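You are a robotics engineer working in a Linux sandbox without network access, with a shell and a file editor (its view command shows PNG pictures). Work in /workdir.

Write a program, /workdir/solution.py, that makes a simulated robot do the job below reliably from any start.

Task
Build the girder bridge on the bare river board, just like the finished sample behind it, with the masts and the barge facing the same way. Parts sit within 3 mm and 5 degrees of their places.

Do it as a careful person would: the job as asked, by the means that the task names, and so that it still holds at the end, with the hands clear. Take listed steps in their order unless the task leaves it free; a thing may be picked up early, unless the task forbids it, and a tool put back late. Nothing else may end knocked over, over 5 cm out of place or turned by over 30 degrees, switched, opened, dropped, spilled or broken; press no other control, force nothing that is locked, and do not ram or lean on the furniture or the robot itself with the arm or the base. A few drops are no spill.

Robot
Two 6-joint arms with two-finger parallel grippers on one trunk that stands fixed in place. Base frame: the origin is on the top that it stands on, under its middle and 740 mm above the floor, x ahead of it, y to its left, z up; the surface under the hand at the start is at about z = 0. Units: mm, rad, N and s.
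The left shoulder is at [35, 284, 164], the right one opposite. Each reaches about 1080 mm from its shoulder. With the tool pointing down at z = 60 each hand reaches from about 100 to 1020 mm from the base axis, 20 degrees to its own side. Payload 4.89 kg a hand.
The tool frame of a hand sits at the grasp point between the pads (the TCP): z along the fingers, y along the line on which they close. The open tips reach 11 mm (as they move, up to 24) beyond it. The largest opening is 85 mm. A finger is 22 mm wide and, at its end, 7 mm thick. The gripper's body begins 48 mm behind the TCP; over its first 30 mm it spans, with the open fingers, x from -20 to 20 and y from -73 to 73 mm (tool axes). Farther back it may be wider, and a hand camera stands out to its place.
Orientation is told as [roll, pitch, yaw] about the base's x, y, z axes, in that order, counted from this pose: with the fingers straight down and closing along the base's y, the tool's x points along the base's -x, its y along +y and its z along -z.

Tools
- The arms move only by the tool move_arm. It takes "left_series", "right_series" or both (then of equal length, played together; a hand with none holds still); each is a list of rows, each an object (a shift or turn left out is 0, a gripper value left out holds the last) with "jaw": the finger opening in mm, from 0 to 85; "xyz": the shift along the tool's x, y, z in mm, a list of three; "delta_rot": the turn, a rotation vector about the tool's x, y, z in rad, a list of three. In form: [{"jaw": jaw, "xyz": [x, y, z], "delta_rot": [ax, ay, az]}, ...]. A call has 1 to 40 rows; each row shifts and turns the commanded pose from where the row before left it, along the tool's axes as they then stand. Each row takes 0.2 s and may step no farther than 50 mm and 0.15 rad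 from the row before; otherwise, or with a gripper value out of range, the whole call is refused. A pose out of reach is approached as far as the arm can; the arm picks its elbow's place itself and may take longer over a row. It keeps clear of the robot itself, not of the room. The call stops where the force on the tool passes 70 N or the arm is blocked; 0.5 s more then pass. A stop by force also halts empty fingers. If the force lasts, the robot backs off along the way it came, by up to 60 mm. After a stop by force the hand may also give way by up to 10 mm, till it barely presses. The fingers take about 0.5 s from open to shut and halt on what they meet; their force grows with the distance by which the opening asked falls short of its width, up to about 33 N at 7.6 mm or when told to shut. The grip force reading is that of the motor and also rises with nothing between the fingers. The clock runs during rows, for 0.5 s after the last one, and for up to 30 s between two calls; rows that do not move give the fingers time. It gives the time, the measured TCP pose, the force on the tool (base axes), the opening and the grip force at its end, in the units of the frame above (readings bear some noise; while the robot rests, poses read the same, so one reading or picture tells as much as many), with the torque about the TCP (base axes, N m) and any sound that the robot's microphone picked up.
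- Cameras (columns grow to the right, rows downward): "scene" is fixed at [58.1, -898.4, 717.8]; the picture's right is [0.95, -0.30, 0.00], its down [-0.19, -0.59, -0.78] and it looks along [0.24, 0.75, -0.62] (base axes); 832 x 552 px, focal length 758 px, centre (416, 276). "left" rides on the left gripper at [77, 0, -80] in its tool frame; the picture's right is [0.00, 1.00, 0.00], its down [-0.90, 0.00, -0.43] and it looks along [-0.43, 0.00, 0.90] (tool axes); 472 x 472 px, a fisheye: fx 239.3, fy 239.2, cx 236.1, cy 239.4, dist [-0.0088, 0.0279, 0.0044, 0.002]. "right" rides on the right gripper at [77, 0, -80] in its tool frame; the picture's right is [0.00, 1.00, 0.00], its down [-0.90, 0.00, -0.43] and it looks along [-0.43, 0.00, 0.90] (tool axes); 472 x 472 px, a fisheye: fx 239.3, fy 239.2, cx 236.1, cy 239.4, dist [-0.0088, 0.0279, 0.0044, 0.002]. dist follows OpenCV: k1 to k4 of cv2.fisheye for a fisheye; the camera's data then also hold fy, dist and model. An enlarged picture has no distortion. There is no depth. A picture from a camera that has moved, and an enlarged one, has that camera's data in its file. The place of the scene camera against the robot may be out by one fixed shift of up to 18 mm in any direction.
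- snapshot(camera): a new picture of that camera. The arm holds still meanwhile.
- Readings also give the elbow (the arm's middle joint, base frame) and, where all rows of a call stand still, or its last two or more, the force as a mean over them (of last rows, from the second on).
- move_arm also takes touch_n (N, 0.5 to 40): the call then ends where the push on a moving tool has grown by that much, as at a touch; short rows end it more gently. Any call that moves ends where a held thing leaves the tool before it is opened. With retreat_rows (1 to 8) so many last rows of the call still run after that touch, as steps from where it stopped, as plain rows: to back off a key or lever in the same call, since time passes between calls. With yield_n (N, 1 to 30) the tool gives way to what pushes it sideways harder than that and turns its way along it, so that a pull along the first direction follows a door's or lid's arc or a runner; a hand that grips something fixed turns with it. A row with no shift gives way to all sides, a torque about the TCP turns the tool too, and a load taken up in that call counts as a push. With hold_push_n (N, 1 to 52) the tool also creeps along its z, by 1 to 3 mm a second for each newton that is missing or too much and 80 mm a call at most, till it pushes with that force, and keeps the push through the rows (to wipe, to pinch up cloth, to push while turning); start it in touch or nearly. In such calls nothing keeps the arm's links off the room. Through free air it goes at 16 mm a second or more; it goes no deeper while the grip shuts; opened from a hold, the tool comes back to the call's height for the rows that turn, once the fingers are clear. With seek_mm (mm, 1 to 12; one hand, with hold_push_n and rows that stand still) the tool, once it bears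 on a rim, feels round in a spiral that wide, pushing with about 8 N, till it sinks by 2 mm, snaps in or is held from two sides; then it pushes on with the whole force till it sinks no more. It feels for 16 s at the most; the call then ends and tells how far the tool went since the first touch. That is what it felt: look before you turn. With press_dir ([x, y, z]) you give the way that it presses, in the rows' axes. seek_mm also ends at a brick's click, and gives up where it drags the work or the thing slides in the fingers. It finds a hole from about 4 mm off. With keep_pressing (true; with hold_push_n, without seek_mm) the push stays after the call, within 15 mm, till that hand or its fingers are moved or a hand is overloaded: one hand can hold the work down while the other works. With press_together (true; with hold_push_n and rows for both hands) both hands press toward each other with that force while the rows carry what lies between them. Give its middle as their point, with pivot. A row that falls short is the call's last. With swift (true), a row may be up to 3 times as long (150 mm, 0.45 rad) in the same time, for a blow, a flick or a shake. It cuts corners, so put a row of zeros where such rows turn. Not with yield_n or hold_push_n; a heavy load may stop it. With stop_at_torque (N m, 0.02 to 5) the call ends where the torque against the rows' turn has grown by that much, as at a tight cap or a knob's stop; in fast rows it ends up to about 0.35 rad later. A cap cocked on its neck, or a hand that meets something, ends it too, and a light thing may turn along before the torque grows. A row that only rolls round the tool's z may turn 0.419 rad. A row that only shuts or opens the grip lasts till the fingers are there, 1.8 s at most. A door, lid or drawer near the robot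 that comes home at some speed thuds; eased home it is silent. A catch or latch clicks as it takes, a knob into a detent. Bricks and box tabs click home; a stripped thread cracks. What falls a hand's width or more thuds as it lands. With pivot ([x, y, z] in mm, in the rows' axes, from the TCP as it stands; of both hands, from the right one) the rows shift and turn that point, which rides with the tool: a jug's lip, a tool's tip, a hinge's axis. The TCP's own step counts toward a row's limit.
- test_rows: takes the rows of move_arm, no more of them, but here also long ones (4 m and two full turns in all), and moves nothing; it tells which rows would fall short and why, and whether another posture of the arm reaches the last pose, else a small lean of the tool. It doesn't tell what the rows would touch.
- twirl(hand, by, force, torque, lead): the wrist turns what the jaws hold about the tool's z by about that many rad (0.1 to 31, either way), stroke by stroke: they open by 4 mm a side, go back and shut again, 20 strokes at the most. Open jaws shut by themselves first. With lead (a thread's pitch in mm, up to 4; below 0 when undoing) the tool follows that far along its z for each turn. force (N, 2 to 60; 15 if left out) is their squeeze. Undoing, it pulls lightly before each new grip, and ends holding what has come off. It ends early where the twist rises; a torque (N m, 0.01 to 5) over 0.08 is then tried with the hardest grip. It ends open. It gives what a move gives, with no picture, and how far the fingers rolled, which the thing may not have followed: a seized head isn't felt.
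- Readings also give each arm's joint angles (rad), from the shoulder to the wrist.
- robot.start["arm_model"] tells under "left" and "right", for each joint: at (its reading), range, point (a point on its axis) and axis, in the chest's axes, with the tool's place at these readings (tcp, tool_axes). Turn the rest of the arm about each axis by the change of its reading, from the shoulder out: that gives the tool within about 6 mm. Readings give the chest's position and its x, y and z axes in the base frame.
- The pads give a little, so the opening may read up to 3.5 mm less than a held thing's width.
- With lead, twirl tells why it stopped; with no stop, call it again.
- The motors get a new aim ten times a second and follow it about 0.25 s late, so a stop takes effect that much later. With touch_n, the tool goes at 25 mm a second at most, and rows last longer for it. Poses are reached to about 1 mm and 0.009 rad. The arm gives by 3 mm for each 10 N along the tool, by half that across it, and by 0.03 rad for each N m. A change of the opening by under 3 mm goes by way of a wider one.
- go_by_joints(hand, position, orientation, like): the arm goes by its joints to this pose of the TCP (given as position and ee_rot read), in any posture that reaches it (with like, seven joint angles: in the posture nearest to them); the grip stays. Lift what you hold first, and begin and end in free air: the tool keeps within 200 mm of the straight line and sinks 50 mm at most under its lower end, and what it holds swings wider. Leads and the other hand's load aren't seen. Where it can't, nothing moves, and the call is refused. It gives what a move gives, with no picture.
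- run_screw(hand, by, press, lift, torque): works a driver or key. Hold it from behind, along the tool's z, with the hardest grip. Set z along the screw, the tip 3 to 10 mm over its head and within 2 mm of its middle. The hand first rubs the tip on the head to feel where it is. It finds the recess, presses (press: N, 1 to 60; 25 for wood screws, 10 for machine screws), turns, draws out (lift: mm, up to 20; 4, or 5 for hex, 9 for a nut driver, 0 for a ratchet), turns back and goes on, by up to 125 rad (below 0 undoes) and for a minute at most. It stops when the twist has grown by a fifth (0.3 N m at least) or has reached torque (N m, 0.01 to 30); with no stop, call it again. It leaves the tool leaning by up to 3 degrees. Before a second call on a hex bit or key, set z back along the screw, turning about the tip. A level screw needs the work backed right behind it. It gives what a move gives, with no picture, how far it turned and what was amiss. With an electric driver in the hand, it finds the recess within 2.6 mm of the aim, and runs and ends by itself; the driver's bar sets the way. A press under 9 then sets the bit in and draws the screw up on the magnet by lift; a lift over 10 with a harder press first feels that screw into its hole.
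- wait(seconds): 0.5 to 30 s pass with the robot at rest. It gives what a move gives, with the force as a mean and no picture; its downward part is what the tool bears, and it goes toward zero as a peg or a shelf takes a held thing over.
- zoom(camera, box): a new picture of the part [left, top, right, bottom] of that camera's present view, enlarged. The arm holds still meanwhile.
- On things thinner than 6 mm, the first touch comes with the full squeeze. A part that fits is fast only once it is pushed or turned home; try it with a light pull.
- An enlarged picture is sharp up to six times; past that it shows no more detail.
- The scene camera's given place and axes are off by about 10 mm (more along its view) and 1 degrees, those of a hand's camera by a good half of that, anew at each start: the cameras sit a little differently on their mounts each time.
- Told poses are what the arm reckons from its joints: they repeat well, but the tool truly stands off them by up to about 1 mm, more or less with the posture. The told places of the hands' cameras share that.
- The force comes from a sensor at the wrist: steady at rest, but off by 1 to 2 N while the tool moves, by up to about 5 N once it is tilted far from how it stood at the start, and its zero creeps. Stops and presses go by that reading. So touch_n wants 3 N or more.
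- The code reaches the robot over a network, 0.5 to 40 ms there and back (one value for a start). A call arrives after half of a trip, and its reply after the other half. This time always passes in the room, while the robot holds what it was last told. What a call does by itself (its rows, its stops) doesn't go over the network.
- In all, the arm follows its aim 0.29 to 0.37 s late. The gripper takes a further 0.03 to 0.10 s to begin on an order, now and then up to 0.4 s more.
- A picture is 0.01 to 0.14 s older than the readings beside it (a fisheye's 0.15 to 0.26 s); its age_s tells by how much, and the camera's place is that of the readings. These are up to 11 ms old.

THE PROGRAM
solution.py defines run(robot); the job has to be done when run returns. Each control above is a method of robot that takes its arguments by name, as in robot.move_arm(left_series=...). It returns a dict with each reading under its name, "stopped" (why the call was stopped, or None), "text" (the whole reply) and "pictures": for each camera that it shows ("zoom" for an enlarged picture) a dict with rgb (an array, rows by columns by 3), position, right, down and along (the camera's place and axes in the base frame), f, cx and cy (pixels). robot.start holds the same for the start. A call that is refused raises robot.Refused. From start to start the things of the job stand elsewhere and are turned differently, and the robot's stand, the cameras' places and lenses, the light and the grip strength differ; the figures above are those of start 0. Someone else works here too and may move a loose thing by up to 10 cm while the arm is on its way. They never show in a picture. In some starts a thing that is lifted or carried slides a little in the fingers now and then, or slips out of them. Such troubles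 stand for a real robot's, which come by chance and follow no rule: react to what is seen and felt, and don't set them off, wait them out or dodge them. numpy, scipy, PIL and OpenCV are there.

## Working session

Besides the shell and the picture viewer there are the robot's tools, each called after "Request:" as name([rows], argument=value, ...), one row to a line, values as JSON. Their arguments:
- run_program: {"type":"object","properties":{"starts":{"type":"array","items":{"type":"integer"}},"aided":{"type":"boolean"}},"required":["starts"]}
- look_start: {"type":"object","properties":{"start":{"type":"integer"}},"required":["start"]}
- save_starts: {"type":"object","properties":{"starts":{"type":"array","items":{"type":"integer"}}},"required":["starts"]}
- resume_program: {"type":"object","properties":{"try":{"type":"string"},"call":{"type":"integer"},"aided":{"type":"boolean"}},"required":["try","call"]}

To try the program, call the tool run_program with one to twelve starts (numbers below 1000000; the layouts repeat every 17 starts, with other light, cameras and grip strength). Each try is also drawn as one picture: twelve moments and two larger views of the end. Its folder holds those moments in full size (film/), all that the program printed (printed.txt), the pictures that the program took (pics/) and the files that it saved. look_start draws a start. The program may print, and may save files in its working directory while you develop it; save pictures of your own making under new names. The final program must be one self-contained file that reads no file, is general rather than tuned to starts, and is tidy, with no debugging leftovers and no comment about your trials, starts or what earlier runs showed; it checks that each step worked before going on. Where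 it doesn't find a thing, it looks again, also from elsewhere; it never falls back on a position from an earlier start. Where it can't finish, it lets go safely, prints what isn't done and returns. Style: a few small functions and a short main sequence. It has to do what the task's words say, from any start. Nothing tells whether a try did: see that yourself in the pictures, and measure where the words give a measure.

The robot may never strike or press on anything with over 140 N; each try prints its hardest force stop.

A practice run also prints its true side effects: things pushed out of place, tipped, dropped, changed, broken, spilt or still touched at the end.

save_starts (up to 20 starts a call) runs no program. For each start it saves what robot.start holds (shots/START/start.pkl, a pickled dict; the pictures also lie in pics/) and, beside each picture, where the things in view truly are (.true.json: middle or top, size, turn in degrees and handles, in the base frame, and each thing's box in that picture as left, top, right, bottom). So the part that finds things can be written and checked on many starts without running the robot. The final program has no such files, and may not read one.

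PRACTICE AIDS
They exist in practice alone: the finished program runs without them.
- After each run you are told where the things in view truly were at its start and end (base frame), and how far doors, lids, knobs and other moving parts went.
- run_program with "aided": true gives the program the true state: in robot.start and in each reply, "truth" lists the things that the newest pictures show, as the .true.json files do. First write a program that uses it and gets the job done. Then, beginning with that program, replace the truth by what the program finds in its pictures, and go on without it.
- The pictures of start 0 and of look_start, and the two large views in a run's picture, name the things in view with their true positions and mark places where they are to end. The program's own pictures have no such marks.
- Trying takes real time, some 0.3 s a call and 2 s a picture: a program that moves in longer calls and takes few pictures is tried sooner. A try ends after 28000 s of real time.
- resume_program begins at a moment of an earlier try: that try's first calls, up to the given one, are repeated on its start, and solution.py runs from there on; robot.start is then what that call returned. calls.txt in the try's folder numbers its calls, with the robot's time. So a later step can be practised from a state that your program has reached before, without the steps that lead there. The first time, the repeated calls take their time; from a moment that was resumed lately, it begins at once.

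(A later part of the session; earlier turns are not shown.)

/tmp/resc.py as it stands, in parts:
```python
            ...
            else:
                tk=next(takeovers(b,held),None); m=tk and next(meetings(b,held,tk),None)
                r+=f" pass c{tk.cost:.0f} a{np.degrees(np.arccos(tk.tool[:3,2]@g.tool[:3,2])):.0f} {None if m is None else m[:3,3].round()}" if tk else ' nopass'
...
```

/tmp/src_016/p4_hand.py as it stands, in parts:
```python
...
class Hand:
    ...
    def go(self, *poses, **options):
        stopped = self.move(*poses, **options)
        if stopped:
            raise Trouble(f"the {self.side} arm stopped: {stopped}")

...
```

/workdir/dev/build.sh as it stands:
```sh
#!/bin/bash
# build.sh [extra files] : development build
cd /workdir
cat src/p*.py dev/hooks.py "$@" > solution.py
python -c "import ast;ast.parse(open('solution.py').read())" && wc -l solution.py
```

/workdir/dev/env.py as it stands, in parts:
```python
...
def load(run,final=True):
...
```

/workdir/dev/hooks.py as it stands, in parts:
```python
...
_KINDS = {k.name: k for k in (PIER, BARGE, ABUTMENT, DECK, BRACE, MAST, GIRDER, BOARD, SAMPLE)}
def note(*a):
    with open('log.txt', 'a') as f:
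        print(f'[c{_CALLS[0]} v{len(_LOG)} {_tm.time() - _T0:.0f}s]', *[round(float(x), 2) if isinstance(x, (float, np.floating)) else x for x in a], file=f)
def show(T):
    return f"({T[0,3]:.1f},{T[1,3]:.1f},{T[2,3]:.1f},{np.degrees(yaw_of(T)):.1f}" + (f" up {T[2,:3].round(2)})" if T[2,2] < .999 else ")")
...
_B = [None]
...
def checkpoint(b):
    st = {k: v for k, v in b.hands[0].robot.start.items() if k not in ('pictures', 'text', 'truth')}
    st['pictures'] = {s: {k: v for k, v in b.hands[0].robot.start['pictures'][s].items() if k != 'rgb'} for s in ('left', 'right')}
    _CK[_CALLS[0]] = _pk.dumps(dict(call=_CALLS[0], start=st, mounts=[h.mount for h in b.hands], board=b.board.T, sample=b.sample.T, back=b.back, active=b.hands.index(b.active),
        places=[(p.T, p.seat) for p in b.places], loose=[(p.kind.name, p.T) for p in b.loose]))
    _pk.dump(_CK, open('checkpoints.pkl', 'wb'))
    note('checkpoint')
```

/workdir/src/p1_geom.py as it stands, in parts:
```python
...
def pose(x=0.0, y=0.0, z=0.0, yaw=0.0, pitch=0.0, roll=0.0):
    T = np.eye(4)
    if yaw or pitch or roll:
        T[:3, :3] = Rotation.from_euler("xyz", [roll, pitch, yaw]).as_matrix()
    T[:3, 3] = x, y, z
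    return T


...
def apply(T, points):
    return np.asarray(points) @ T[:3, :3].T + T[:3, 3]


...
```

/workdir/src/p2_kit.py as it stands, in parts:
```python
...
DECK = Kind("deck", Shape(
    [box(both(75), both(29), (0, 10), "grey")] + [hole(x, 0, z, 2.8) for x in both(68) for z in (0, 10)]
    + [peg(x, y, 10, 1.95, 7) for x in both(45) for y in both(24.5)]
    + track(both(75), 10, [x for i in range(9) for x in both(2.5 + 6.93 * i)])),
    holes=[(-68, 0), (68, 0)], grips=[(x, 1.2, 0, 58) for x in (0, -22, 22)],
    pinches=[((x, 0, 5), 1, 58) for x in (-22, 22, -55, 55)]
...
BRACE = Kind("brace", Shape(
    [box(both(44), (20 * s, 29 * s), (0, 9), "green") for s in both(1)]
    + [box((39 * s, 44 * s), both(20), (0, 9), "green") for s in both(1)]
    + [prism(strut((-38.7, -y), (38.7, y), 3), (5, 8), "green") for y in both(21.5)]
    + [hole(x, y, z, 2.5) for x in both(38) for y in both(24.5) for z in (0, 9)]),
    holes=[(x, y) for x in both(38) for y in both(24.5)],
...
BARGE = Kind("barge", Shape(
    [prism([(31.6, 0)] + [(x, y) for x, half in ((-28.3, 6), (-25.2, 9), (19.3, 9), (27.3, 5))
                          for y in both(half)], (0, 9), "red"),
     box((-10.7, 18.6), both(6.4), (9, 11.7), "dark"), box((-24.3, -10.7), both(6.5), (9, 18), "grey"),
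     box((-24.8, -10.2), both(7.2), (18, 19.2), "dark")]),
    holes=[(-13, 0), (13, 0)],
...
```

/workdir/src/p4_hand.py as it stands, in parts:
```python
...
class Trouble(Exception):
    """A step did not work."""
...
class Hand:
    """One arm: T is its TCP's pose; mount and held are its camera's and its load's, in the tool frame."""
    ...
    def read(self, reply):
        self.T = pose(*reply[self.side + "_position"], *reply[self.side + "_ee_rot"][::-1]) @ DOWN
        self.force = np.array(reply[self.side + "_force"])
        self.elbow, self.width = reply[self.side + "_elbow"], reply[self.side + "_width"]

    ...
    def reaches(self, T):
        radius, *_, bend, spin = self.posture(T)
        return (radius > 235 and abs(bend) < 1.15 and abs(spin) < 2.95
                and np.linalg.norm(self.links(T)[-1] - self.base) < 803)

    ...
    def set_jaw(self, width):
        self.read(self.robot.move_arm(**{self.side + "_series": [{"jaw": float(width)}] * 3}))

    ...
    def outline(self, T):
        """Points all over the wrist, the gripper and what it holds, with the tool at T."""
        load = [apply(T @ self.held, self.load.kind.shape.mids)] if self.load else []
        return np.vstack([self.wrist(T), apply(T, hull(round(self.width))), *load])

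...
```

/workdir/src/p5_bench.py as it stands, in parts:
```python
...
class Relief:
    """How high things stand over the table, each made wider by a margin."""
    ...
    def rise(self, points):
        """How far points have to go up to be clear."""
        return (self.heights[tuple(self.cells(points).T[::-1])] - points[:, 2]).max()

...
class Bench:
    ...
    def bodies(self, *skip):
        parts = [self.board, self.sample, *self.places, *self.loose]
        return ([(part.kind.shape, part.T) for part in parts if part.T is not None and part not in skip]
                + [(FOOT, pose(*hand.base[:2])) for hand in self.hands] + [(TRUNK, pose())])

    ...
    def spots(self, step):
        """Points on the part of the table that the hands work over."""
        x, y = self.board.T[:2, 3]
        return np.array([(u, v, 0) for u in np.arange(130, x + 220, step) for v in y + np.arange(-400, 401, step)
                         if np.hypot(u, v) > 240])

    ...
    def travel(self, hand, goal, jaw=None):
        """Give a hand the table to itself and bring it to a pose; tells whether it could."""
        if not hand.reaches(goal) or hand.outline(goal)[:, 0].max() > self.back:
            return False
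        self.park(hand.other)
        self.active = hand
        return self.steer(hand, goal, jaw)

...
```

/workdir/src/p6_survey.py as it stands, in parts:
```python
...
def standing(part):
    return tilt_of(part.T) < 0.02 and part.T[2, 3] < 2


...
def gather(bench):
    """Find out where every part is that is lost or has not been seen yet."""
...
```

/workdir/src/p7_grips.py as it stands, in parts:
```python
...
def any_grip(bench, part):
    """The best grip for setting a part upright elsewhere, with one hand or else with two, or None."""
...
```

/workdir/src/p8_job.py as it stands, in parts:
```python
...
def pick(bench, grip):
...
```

```bash
cd /workdir; cat > dev/drops.py <<'E'

# ---- dev: forced drops
import zlib as _zl
_X = dict(mode=None, left=5)
MOST_SETBACKS, _LIMIT = 7, 3300
_run = run
class _Over(BaseException): pass
def run(robot):
    _X['rng'] = rng = np.random.default_rng(_zl.crc32(robot.start['pictures']['left']['rgb'].tobytes()))
    _X['mode'] = _MODES[int(rng.integers(len(_MODES)))]
    _X['kinds'] = [_KINDS[n] for n in rng.choice(['girder', 'girder', 'girder', 'mast', 'mast', 'barge', 'brace', 'deck', 'pier', 'abutment'], 5, replace=False)]
    note('MODE', _X['mode'], [k.name for k in _X['kinds']]); print('MODE', _X['mode'])
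    try: _run(robot)
    except _Over: print('dev time limit')
_move = Hand.move
def _dropping_move(self, *poses, jaw=None, step=45, **options):
    if _tm.time() - _T0 > _LIMIT: raise _Over()
    rng, names = _X['rng'], [_sys._getframe(i).f_code.co_name for i in range(1, 6)]
    if _X['mode'] == 'drop' and self.load and step == 16 and names[-2:] == ['carry', 'put'] and _X['left'] and rng.random() < {'pier': .15, 'abutment': .15, 'deck': .3}.get(self.load.kind.name, .45):
        _X['left'] -= 1
        rows = self.rows(poses, step); n = max(int(len(rows) - rng.uniform(1, 14)), 2)
        rows = rows[:n + 3] + [{"xyz": [0, 0, 0]}] * 2; rows[n] = {**rows[n], 'jaw': min(self.width + 16, 85.)}
        for first in range(0, len(rows), 40):
            self.read(self.robot.move_arm(**{self.side + "_series": rows[first:first + 40]}))
        note('FORCED DROP', self.load.kind.name, show(self.T @ self.held))
        self.set_jaw(0); _B[0].setbacks -= 1
        return 'forced drop'
    return _move(self, *poses, jaw=jaw, step=step, **options)
Hand.move = _dropping_move
_advance = advance
def advance(bench):
    if _X['mode'] != 'tip': return _advance(bench)
    gather(bench)
    if any(not standing(p) for p in bench.loose): return _advance(bench)
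    checkpoint(bench)
    if not _X['kinds']: return True
    rng, kind = _X['rng'], _X['kinds'].pop()
    parts = [p for p in bench.loose if p.kind is kind]
    grip = parts and any_grip(bench, parts[rng.integers(len(parts))])
    if not grip: return False
    pick(bench, grip); hand = grip.hand
    relief = Relief(bench.bodies(), 60); spots = [s for s in bench.spots(30) if relief.rise(s[None]) < 1]
    for _ in range(3000):
        T = pose(*spots[rng.integers(len(spots))], rng.uniform(-3.2, 3.2), rng.uniform(1.0, 1.9 if kind in (BRACE, DECK, BARGE) else 1.3)) @ pose(yaw=rng.uniform(-3.2, 3.2)) @ pose(*-kind.shape.middle) @ grip.tool
        cloud = hand.outline(T); T[2, 3] += Relief.rise(relief, cloud) + 12
        if apply(T @ hand.held, kind.shape.mids)[:, 2].min() < 75 and hand.reaches(T) and bench.travel(hand, T): break
    note('FORCED TIP', kind.name, show(hand.T @ hand.held))
    hand.set_jaw(85); hand.go(hand.T @ pose(z=-50), step=10); hand.set_jaw(0); bench.setbacks -= 1
    raise Trouble('forced tip')
E
echo "_MODES = ['drop', 'tip']" > /tmp/modes.py; dev/build.sh dev/drops.py /tmp/modes.py
export OMP_NUM_THREADS=1 OPENBLAS_NUM_THREADS=1; sed -i 's/takeovers(b,held)/takeovers(held)/' /tmp/resc.py;  python /tmp/plan.py 0 5 6 7 14 > /tmp/o1 2>&1 & python /tmp/resc.py; wait; cat /tmp/o1
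```

```text
1818 solution.py
deck [-0. -0.  1.] l w58 c1 lean0 pass c0 a180 [414.  47. 260.] | l w58 c1 lean0 pass c0 a180 [414.  47. 260.] | l w58 c0 lean0 pass c1 a180 [406. -93. 277.] 2s
girder [ 0.  -1.   0.2] l w62 c5 lean12 pass c1 a90 [409.  -2. 114.] | l w62 c5 lean12 pass c1 a90 [409.  -2. 114.] | l w62 c5 lean12 pass c1 a90 [409.  -2. 114.] 6s
girder [-0.9  0.   0.4] l w7 c5 lean53 stand60 True | r w7 c5 lean53 stand60 True | l w7 c2 lean3 pass c1 a110 [404.  -2. 159.] 3s
girder [0.9 0.  0.4] l w7 c2 lean3 pass c2 a110 [416.  -2. 160.] | l w7 c5 lean53 stand60 True | l w7 c5 lean53 stand60 True 3s
girder [0. 1. 0.] l w62 c4 lean1 pass c1 a90 [401. -12. 110.] | l w62 c4 lean1 pass c1 a90 [401. -12. 110.] | l w62 c4 lean1 pass c1 a90 [401. -12. 110.] 3s
girder [-0. -0.  1.] NONE | NONE | NONE 17s
brace [-0.  0.  1.] l w58 c3 lean0 pass c0 a180 [408. -96. 241.] | l w58 c2 lean0 pass c0 a180 [408. -96. 241.] | l w58 c2 lean0 pass c0 a180 [408. -96. 241.] 2s
barge [ 0.2 -0.   1. ] l w18 c1 lean4 pass c2 a170 [406. -21. 230.] | l w18 c1 lean4 pass c2 a170 [406. -21. 230.] | l w18 c1 lean4 pass c2 a170 [406. -21. 230.] 2s
barge [-1.  0.  0.] l w18 c10 lean60 stand30 True | l w18 c9 lean30 stand60 True | l w18 c9 lean30 stand60 True 3s
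barge [-0.9  0.   0.3] l w18 c10 lean49 stand60 True | r w18 c10 lean49 stand60 True | l w18 c2 lean1 pass c1 a110 [410. -23. 140.] 3s
barge [-0. -1. -0.] l w60 c4 lean0 pass c0 a90 [408. -23. 115.] | l w60 c4 lean0 pass c0 a90 [408. -23. 115.] | l w60 c4 lean0 pass c0 a90 [408. -23. 115.] 6s
barge [-0.  1.  0.] l w60 c4 lean0 pass c0 a90 [408. -23. 120.] | l w60 c4 lean0 pass c0 a90 [408. -23. 120.] | l w60 c4 lean0 pass c0 a90 [408. -23. 120.] 6s
mast [0. 0. 1.] l w18 c2 lean0 pass c0 a180 [384. -65. 260.] | l w18 c2 lean0 pass c0 a180 [384. -65. 260.] | l w18 c2 lean0 pass c0 a180 [384. -65. 260.] 2s
0 pie:l[19,0.0,54] abu:l[26,0.0,60] abu:l[24,0.0,60] bar:l1/0/3[38,0.0,40] dec:l[21,0.5,84] dec:l0/3/0[15,0.0,84] gir:l[18,0.0,98] gir:l[28,0.0,98] gir:l[27,0.0,150] gir:l[38,0.0,150] bra:r[37,0.6,150] bra:r0/3/0[22,0.3,150] mas:r[25,0.0,154] mas:r[24,0.0,103] 7 4
5 pie:l[24,0.0,54] abu:l[47,0.0,96] abu:r[50,0.0,60] bar:r0/3/3[35,0.0,40] dec:r[13,0.1,84] dec:r1/12/0[13,0.0,94] gir:r[22,0.0,99] gir:r[31,0.0,99] gir:r[30,0.0,150] gir:r1/0/0[34,0.0,160] bra:r[39,0.6,150] bra:l[32,0.4,150] mas:l[28,0.0,154] mas:l[22,0.0,154] 7 5
6 pie:r[33,0.0,56] abu:r[37,0.0,60] abu:r[19,0.0,109] bar:r4/0/3[26,0.0,90] dec:r[23,0.3,84] dec:r1/0/0[13,0.2,88] gir:r[22,0.0,98] gir:r[25,0.0,98] gir:r[24,0.0,150] gir:r[38,0.0,150] bra:r[31,0.5,150] bra:r[34,0.5,150] mas:r[41,0.0,154] mas:r[22,0.0,154] 7 4
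7 pie:l[30,0.0,120] abu:l[46,0.0,60] abu:l[35,0.0,99] bar:l3/0/12[32,0.0,77] dec:l[18,0.1,84] dec:l2/3/0[24,0.5,93] gir:l[24,0.0,98] gir:l[26,0.0,99] gir:r[19,0.0,150] gir:r[19,0.0,150] bra:r[33,0.6,150] bra:l[36,0.4,150] mas:l[39,0.0,103] mas:l[21,0.0,103] 7 4
14 pie:l[51,0.0,54] abu:l[38,0.0,60] abu:l4/0/0[28,0.0,102] bar:l0/0/3[28,0.0,86] dec:l[50,0.6,89] dec:l[22,0.2,84] gir:l[25,0.0,98] gir:l[26,0.0,98] gir:l[25,0.0,150] gir:r[18,0.0,150] bra:r[40,0.4,150] bra:r0/3/0[56,0.7,150] mas:r[22,0.0,154] mas:r[24,0.0,154] 7 5
```

```bash
cd /workdir; ls; ls runs; wc -l solution.py src/*; cat dev/build.sh; cat dev/drops.py; cat dev/hooks.py
```

```text
dev
pics
runs
shots
solution.py
src
start0
002_start1
003_start0
004_start0
005_start0
006_start0
007_start0
008_start0
008_start6
009_start19
009_start23
009_start24
009_start25
009_start27
009_start31
010_start0
011_start0
012_start0
013_start0
013_start1
013_start2
013_start3
013_start4
013_start5
014_start4
015_start0
016_start0
016_start3
016_start4
016_start40
016_start41
016_start42
016_start43
016_start5
  1818 solution.py
   179 src/p1_geom.py
   128 src/p2_kit.py
   189 src/p3_fit.py
    93 src/p3b_find.py
    81 src/p3c_fallen.py
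   204 src/p4_hand.py
   160 src/p5_bench.py
   177 src/p6_survey.py
   142 src/p7_grips.py
   269 src/p8_job.py
    82 src/p9_main.py
  3522 total
#!/bin/bash
# build.sh [extra files] : development build
cd /workdir
cat src/p*.py dev/hooks.py "$@" > solution.py
python -c "import ast;ast.parse(open('solution.py').read())" && wc -l solution.py

# ---- dev: forced drops
import zlib as _zl
_X = dict(mode=None, left=5)
MOST_SETBACKS, _LIMIT = 7, 3300
_run = run
class _Over(BaseException): pass
def run(robot):
    _X['rng'] = rng = np.random.default_rng(_zl.crc32(robot.start['pictures']['left']['rgb'].tobytes()))
    _X['mode'] = _MODES[int(rng.integers(len(_MODES)))]
    _X['kinds'] = [_KINDS[n] for n in rng.choice(['girder', 'girder', 'girder', 'mast', 'mast', 'barge', 'brace', 'deck', 'pier', 'abutment'], 5, replace=False)]
    note('MODE', _X['mode'], [k.name for k in _X['kinds']]); print('MODE', _X['mode'])
    try: _run(robot)
    except _Over: print('dev time limit')
_move = Hand.move
def _dropping_move(self, *poses, jaw=None, step=45, **options):
    if _tm.time() - _T0 > _LIMIT: raise _Over()
    rng, names = _X['rng'], [_sys._getframe(i).f_code.co_name for i in range(1, 6)]
    if _X['mode'] == 'drop' and self.load and step == 16 and names[-2:] == ['carry', 'put'] and _X['left'] and rng.random() < {'pier': .15, 'abutment': .15, 'deck': .3}.get(self.load.kind.name, .45):
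        _X['left'] -= 1
        rows = self.rows(poses, step); n = max(int(len(rows) - rng.uniform(1, 14)), 2)
        rows = rows[:n + 3] + [{"xyz": [0, 0, 0]}] * 2; rows[n] = {**rows[n], 'jaw': min(self.width + 16, 85.)}
        for first in range(0, len(rows), 40):
            self.read(self.robot.move_arm(**{self.side + "_series": rows[first:first + 40]}))
        note('FORCED DROP', self.load.kind.name, show(self.T @ self.held))
        self.set_jaw(0); _B[0].setbacks -= 1
        return 'forced drop'
    return _move(self, *poses, jaw=jaw, step=step, **options)
Hand.move = _dropping_move
_advance = advance
def advance(bench):
    if _X['mode'] != 'tip': return _advance(bench)
    gather(bench)
    if any(not standing(p) for p in bench.loose): return _advance(bench)
    checkpoint(bench)
    if not _X['kinds']: return True
    rng, kind = _X['rng'], _X['kinds'].pop()
    parts = [p for p in bench.loose if p.kind is kind]
    grip = parts and any_grip(bench, parts[rng.integers(len(parts))])
    if not grip: return False
    pick(bench, grip); hand = grip.hand
    relief = Relief(bench.bodies(), 60); spots = [s for s in bench.spots(30) if relief.rise(s[None]) < 1]
    for _ in range(3000):
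        T = pose(*spots[rng.integers(len(spots))], rng.uniform(-3.2, 3.2), rng.uniform(1.0, 1.9 if kind in (BRACE, DECK, BARGE) else 1.3)) @ pose(yaw=rng.uniform(-3.2, 3.2)) @ pose(*-kind.shape.middle) @ grip.tool
        cloud = hand.outline(T); T[2, 3] += Relief.rise(relief, cloud) + 12
        if apply(T @ hand.held, kind.shape.mids)[:, 2].min() < 75 and hand.reaches(T) and bench.travel(hand, T): break
    note('FORCED TIP', kind.name, show(hand.T @ hand.held))
    hand.set_jaw(85); hand.go(hand.T @ pose(z=-50), step=10); hand.set_jaw(0); bench.setbacks -= 1
    raise Trouble('forced tip')


# ---- dev hooks
import pickle as _pk, time as _tm, sys as _sys, base64 as _b64
np.set_printoptions(suppress=True, precision=2, linewidth=200)
_LOG, _EV, _CALLS, _CK, _T0 = [], [], [0], {}, _tm.time()
_KINDS = {k.name: k for k in (PIER, BARGE, ABUTMENT, DECK, BRACE, MAST, GIRDER, BOARD, SAMPLE)}
def note(*a):
    with open('log.txt', 'a') as f:
        print(f'[c{_CALLS[0]} v{len(_LOG)} {_tm.time() - _T0:.0f}s]', *[round(float(x), 2) if isinstance(x, (float, np.floating)) else x for x in a], file=f)
def show(T):
    return f"({T[0,3]:.1f},{T[1,3]:.1f},{T[2,3]:.1f},{np.degrees(yaw_of(T)):.1f}" + (f" up {T[2,:3].round(2)})" if T[2,2] < .999 else ")")
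def dd(T):
    return untwist(T) * [1, 1, 1, 57.3, 57.3, 57.3]
class _Proxy:
    def __init__(self, robot): self._r, self.start, self.Refused = robot, robot.start, robot.Refused
    def __getattr__(self, name):
        def call(**kw):
            _CALLS[0] += 1
            reply = getattr(self._r, name)(**kw)
            text = reply.get('text', '')
            if name == 'test_rows' and 'fall short' in text: note('  >> test', text[:400].replace('\n', ' '))
            elif name != 'test_rows' and name != 'zoom':
                if 'seek_mm' in kw: note('  >> seek', text[:500].replace('\n', ' '))
                for line in text.split('\n'):
                    if any(w in line.lower() for w in ('sound', 'thud', 'click')) or (reply.get('stopped') and reply['stopped'] in line and 'as much as was asked' not in line):
                        note('  >>', line[:260], reply.get('time_s'))
            return reply
        return call
_B = [None]
def _known():
    b = _B[0]
    return [(p.kind.name, p.T) for p in [b.board, b.sample, *b.places, *b.loose] if p.T is not None]
_look = Hand.look
def _logged_look(self, points):
    v = _look(self, points)
    who = [_sys._getframe(i).f_code.co_name for i in (1, 2)]
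    _LOG.append(dict(side=self.side, f=v.f, centre=v.centre, tool=v.tool, width=self.width, mount=self.mount.copy(), known=[(k, T) for k, T in _known()], who=who[1] if who[0] == 'views' else who[0],
                     past=[(self.load.kind.name, v.blocking[-1][1])] if self.load else []))
    _pk.dump(_LOG, open('views.pkl', 'wb'))
    return v
Hand.look = _logged_look
_init = Bench.__init__
_RESUME = None
def _bench_init(self, robot):
    robot = _Proxy(robot)
    if _RESUME:
        S = _pk.loads(_b64.b64decode(_RESUME)); now = robot._r.wait(seconds=0.5); _CALLS[0] = S['call'] + 1
        for side in S['start']['pictures']: S['start']['pictures'][side]['rgb'] = np.zeros((472, 1))
        robot.start = S['start']
    _init(self, robot); _B[0] = self
    if _RESUME:
        for h, m in zip(self.hands, S['mounts']): h.mount = m; h.read(now)
        self.board.T, self.sample.T, self.back, self.active = S['board'], S['sample'], S['back'], self.hands[S['active']]
        for p, (T, seat) in zip(self.places, S['places']): p.T, p.seat = T, seat
        self.loose = [Part(_KINDS[n], T) for n, T in S['loose']]
Bench.__init__ = _bench_init
def checkpoint(b):
    st = {k: v for k, v in b.hands[0].robot.start.items() if k not in ('pictures', 'text', 'truth')}
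    st['pictures'] = {s: {k: v for k, v in b.hands[0].robot.start['pictures'][s].items() if k != 'rgb'} for s in ('left', 'right')}
    _CK[_CALLS[0]] = _pk.dumps(dict(call=_CALLS[0], start=st, mounts=[h.mount for h in b.hands], board=b.board.T, sample=b.sample.T, back=b.back, active=b.hands.index(b.active),
        places=[(p.T, p.seat) for p in b.places], loose=[(p.kind.name, p.T) for p in b.loose]))
    _pk.dump(_CK, open('checkpoints.pkl', 'wb'))
    note('checkpoint')
```

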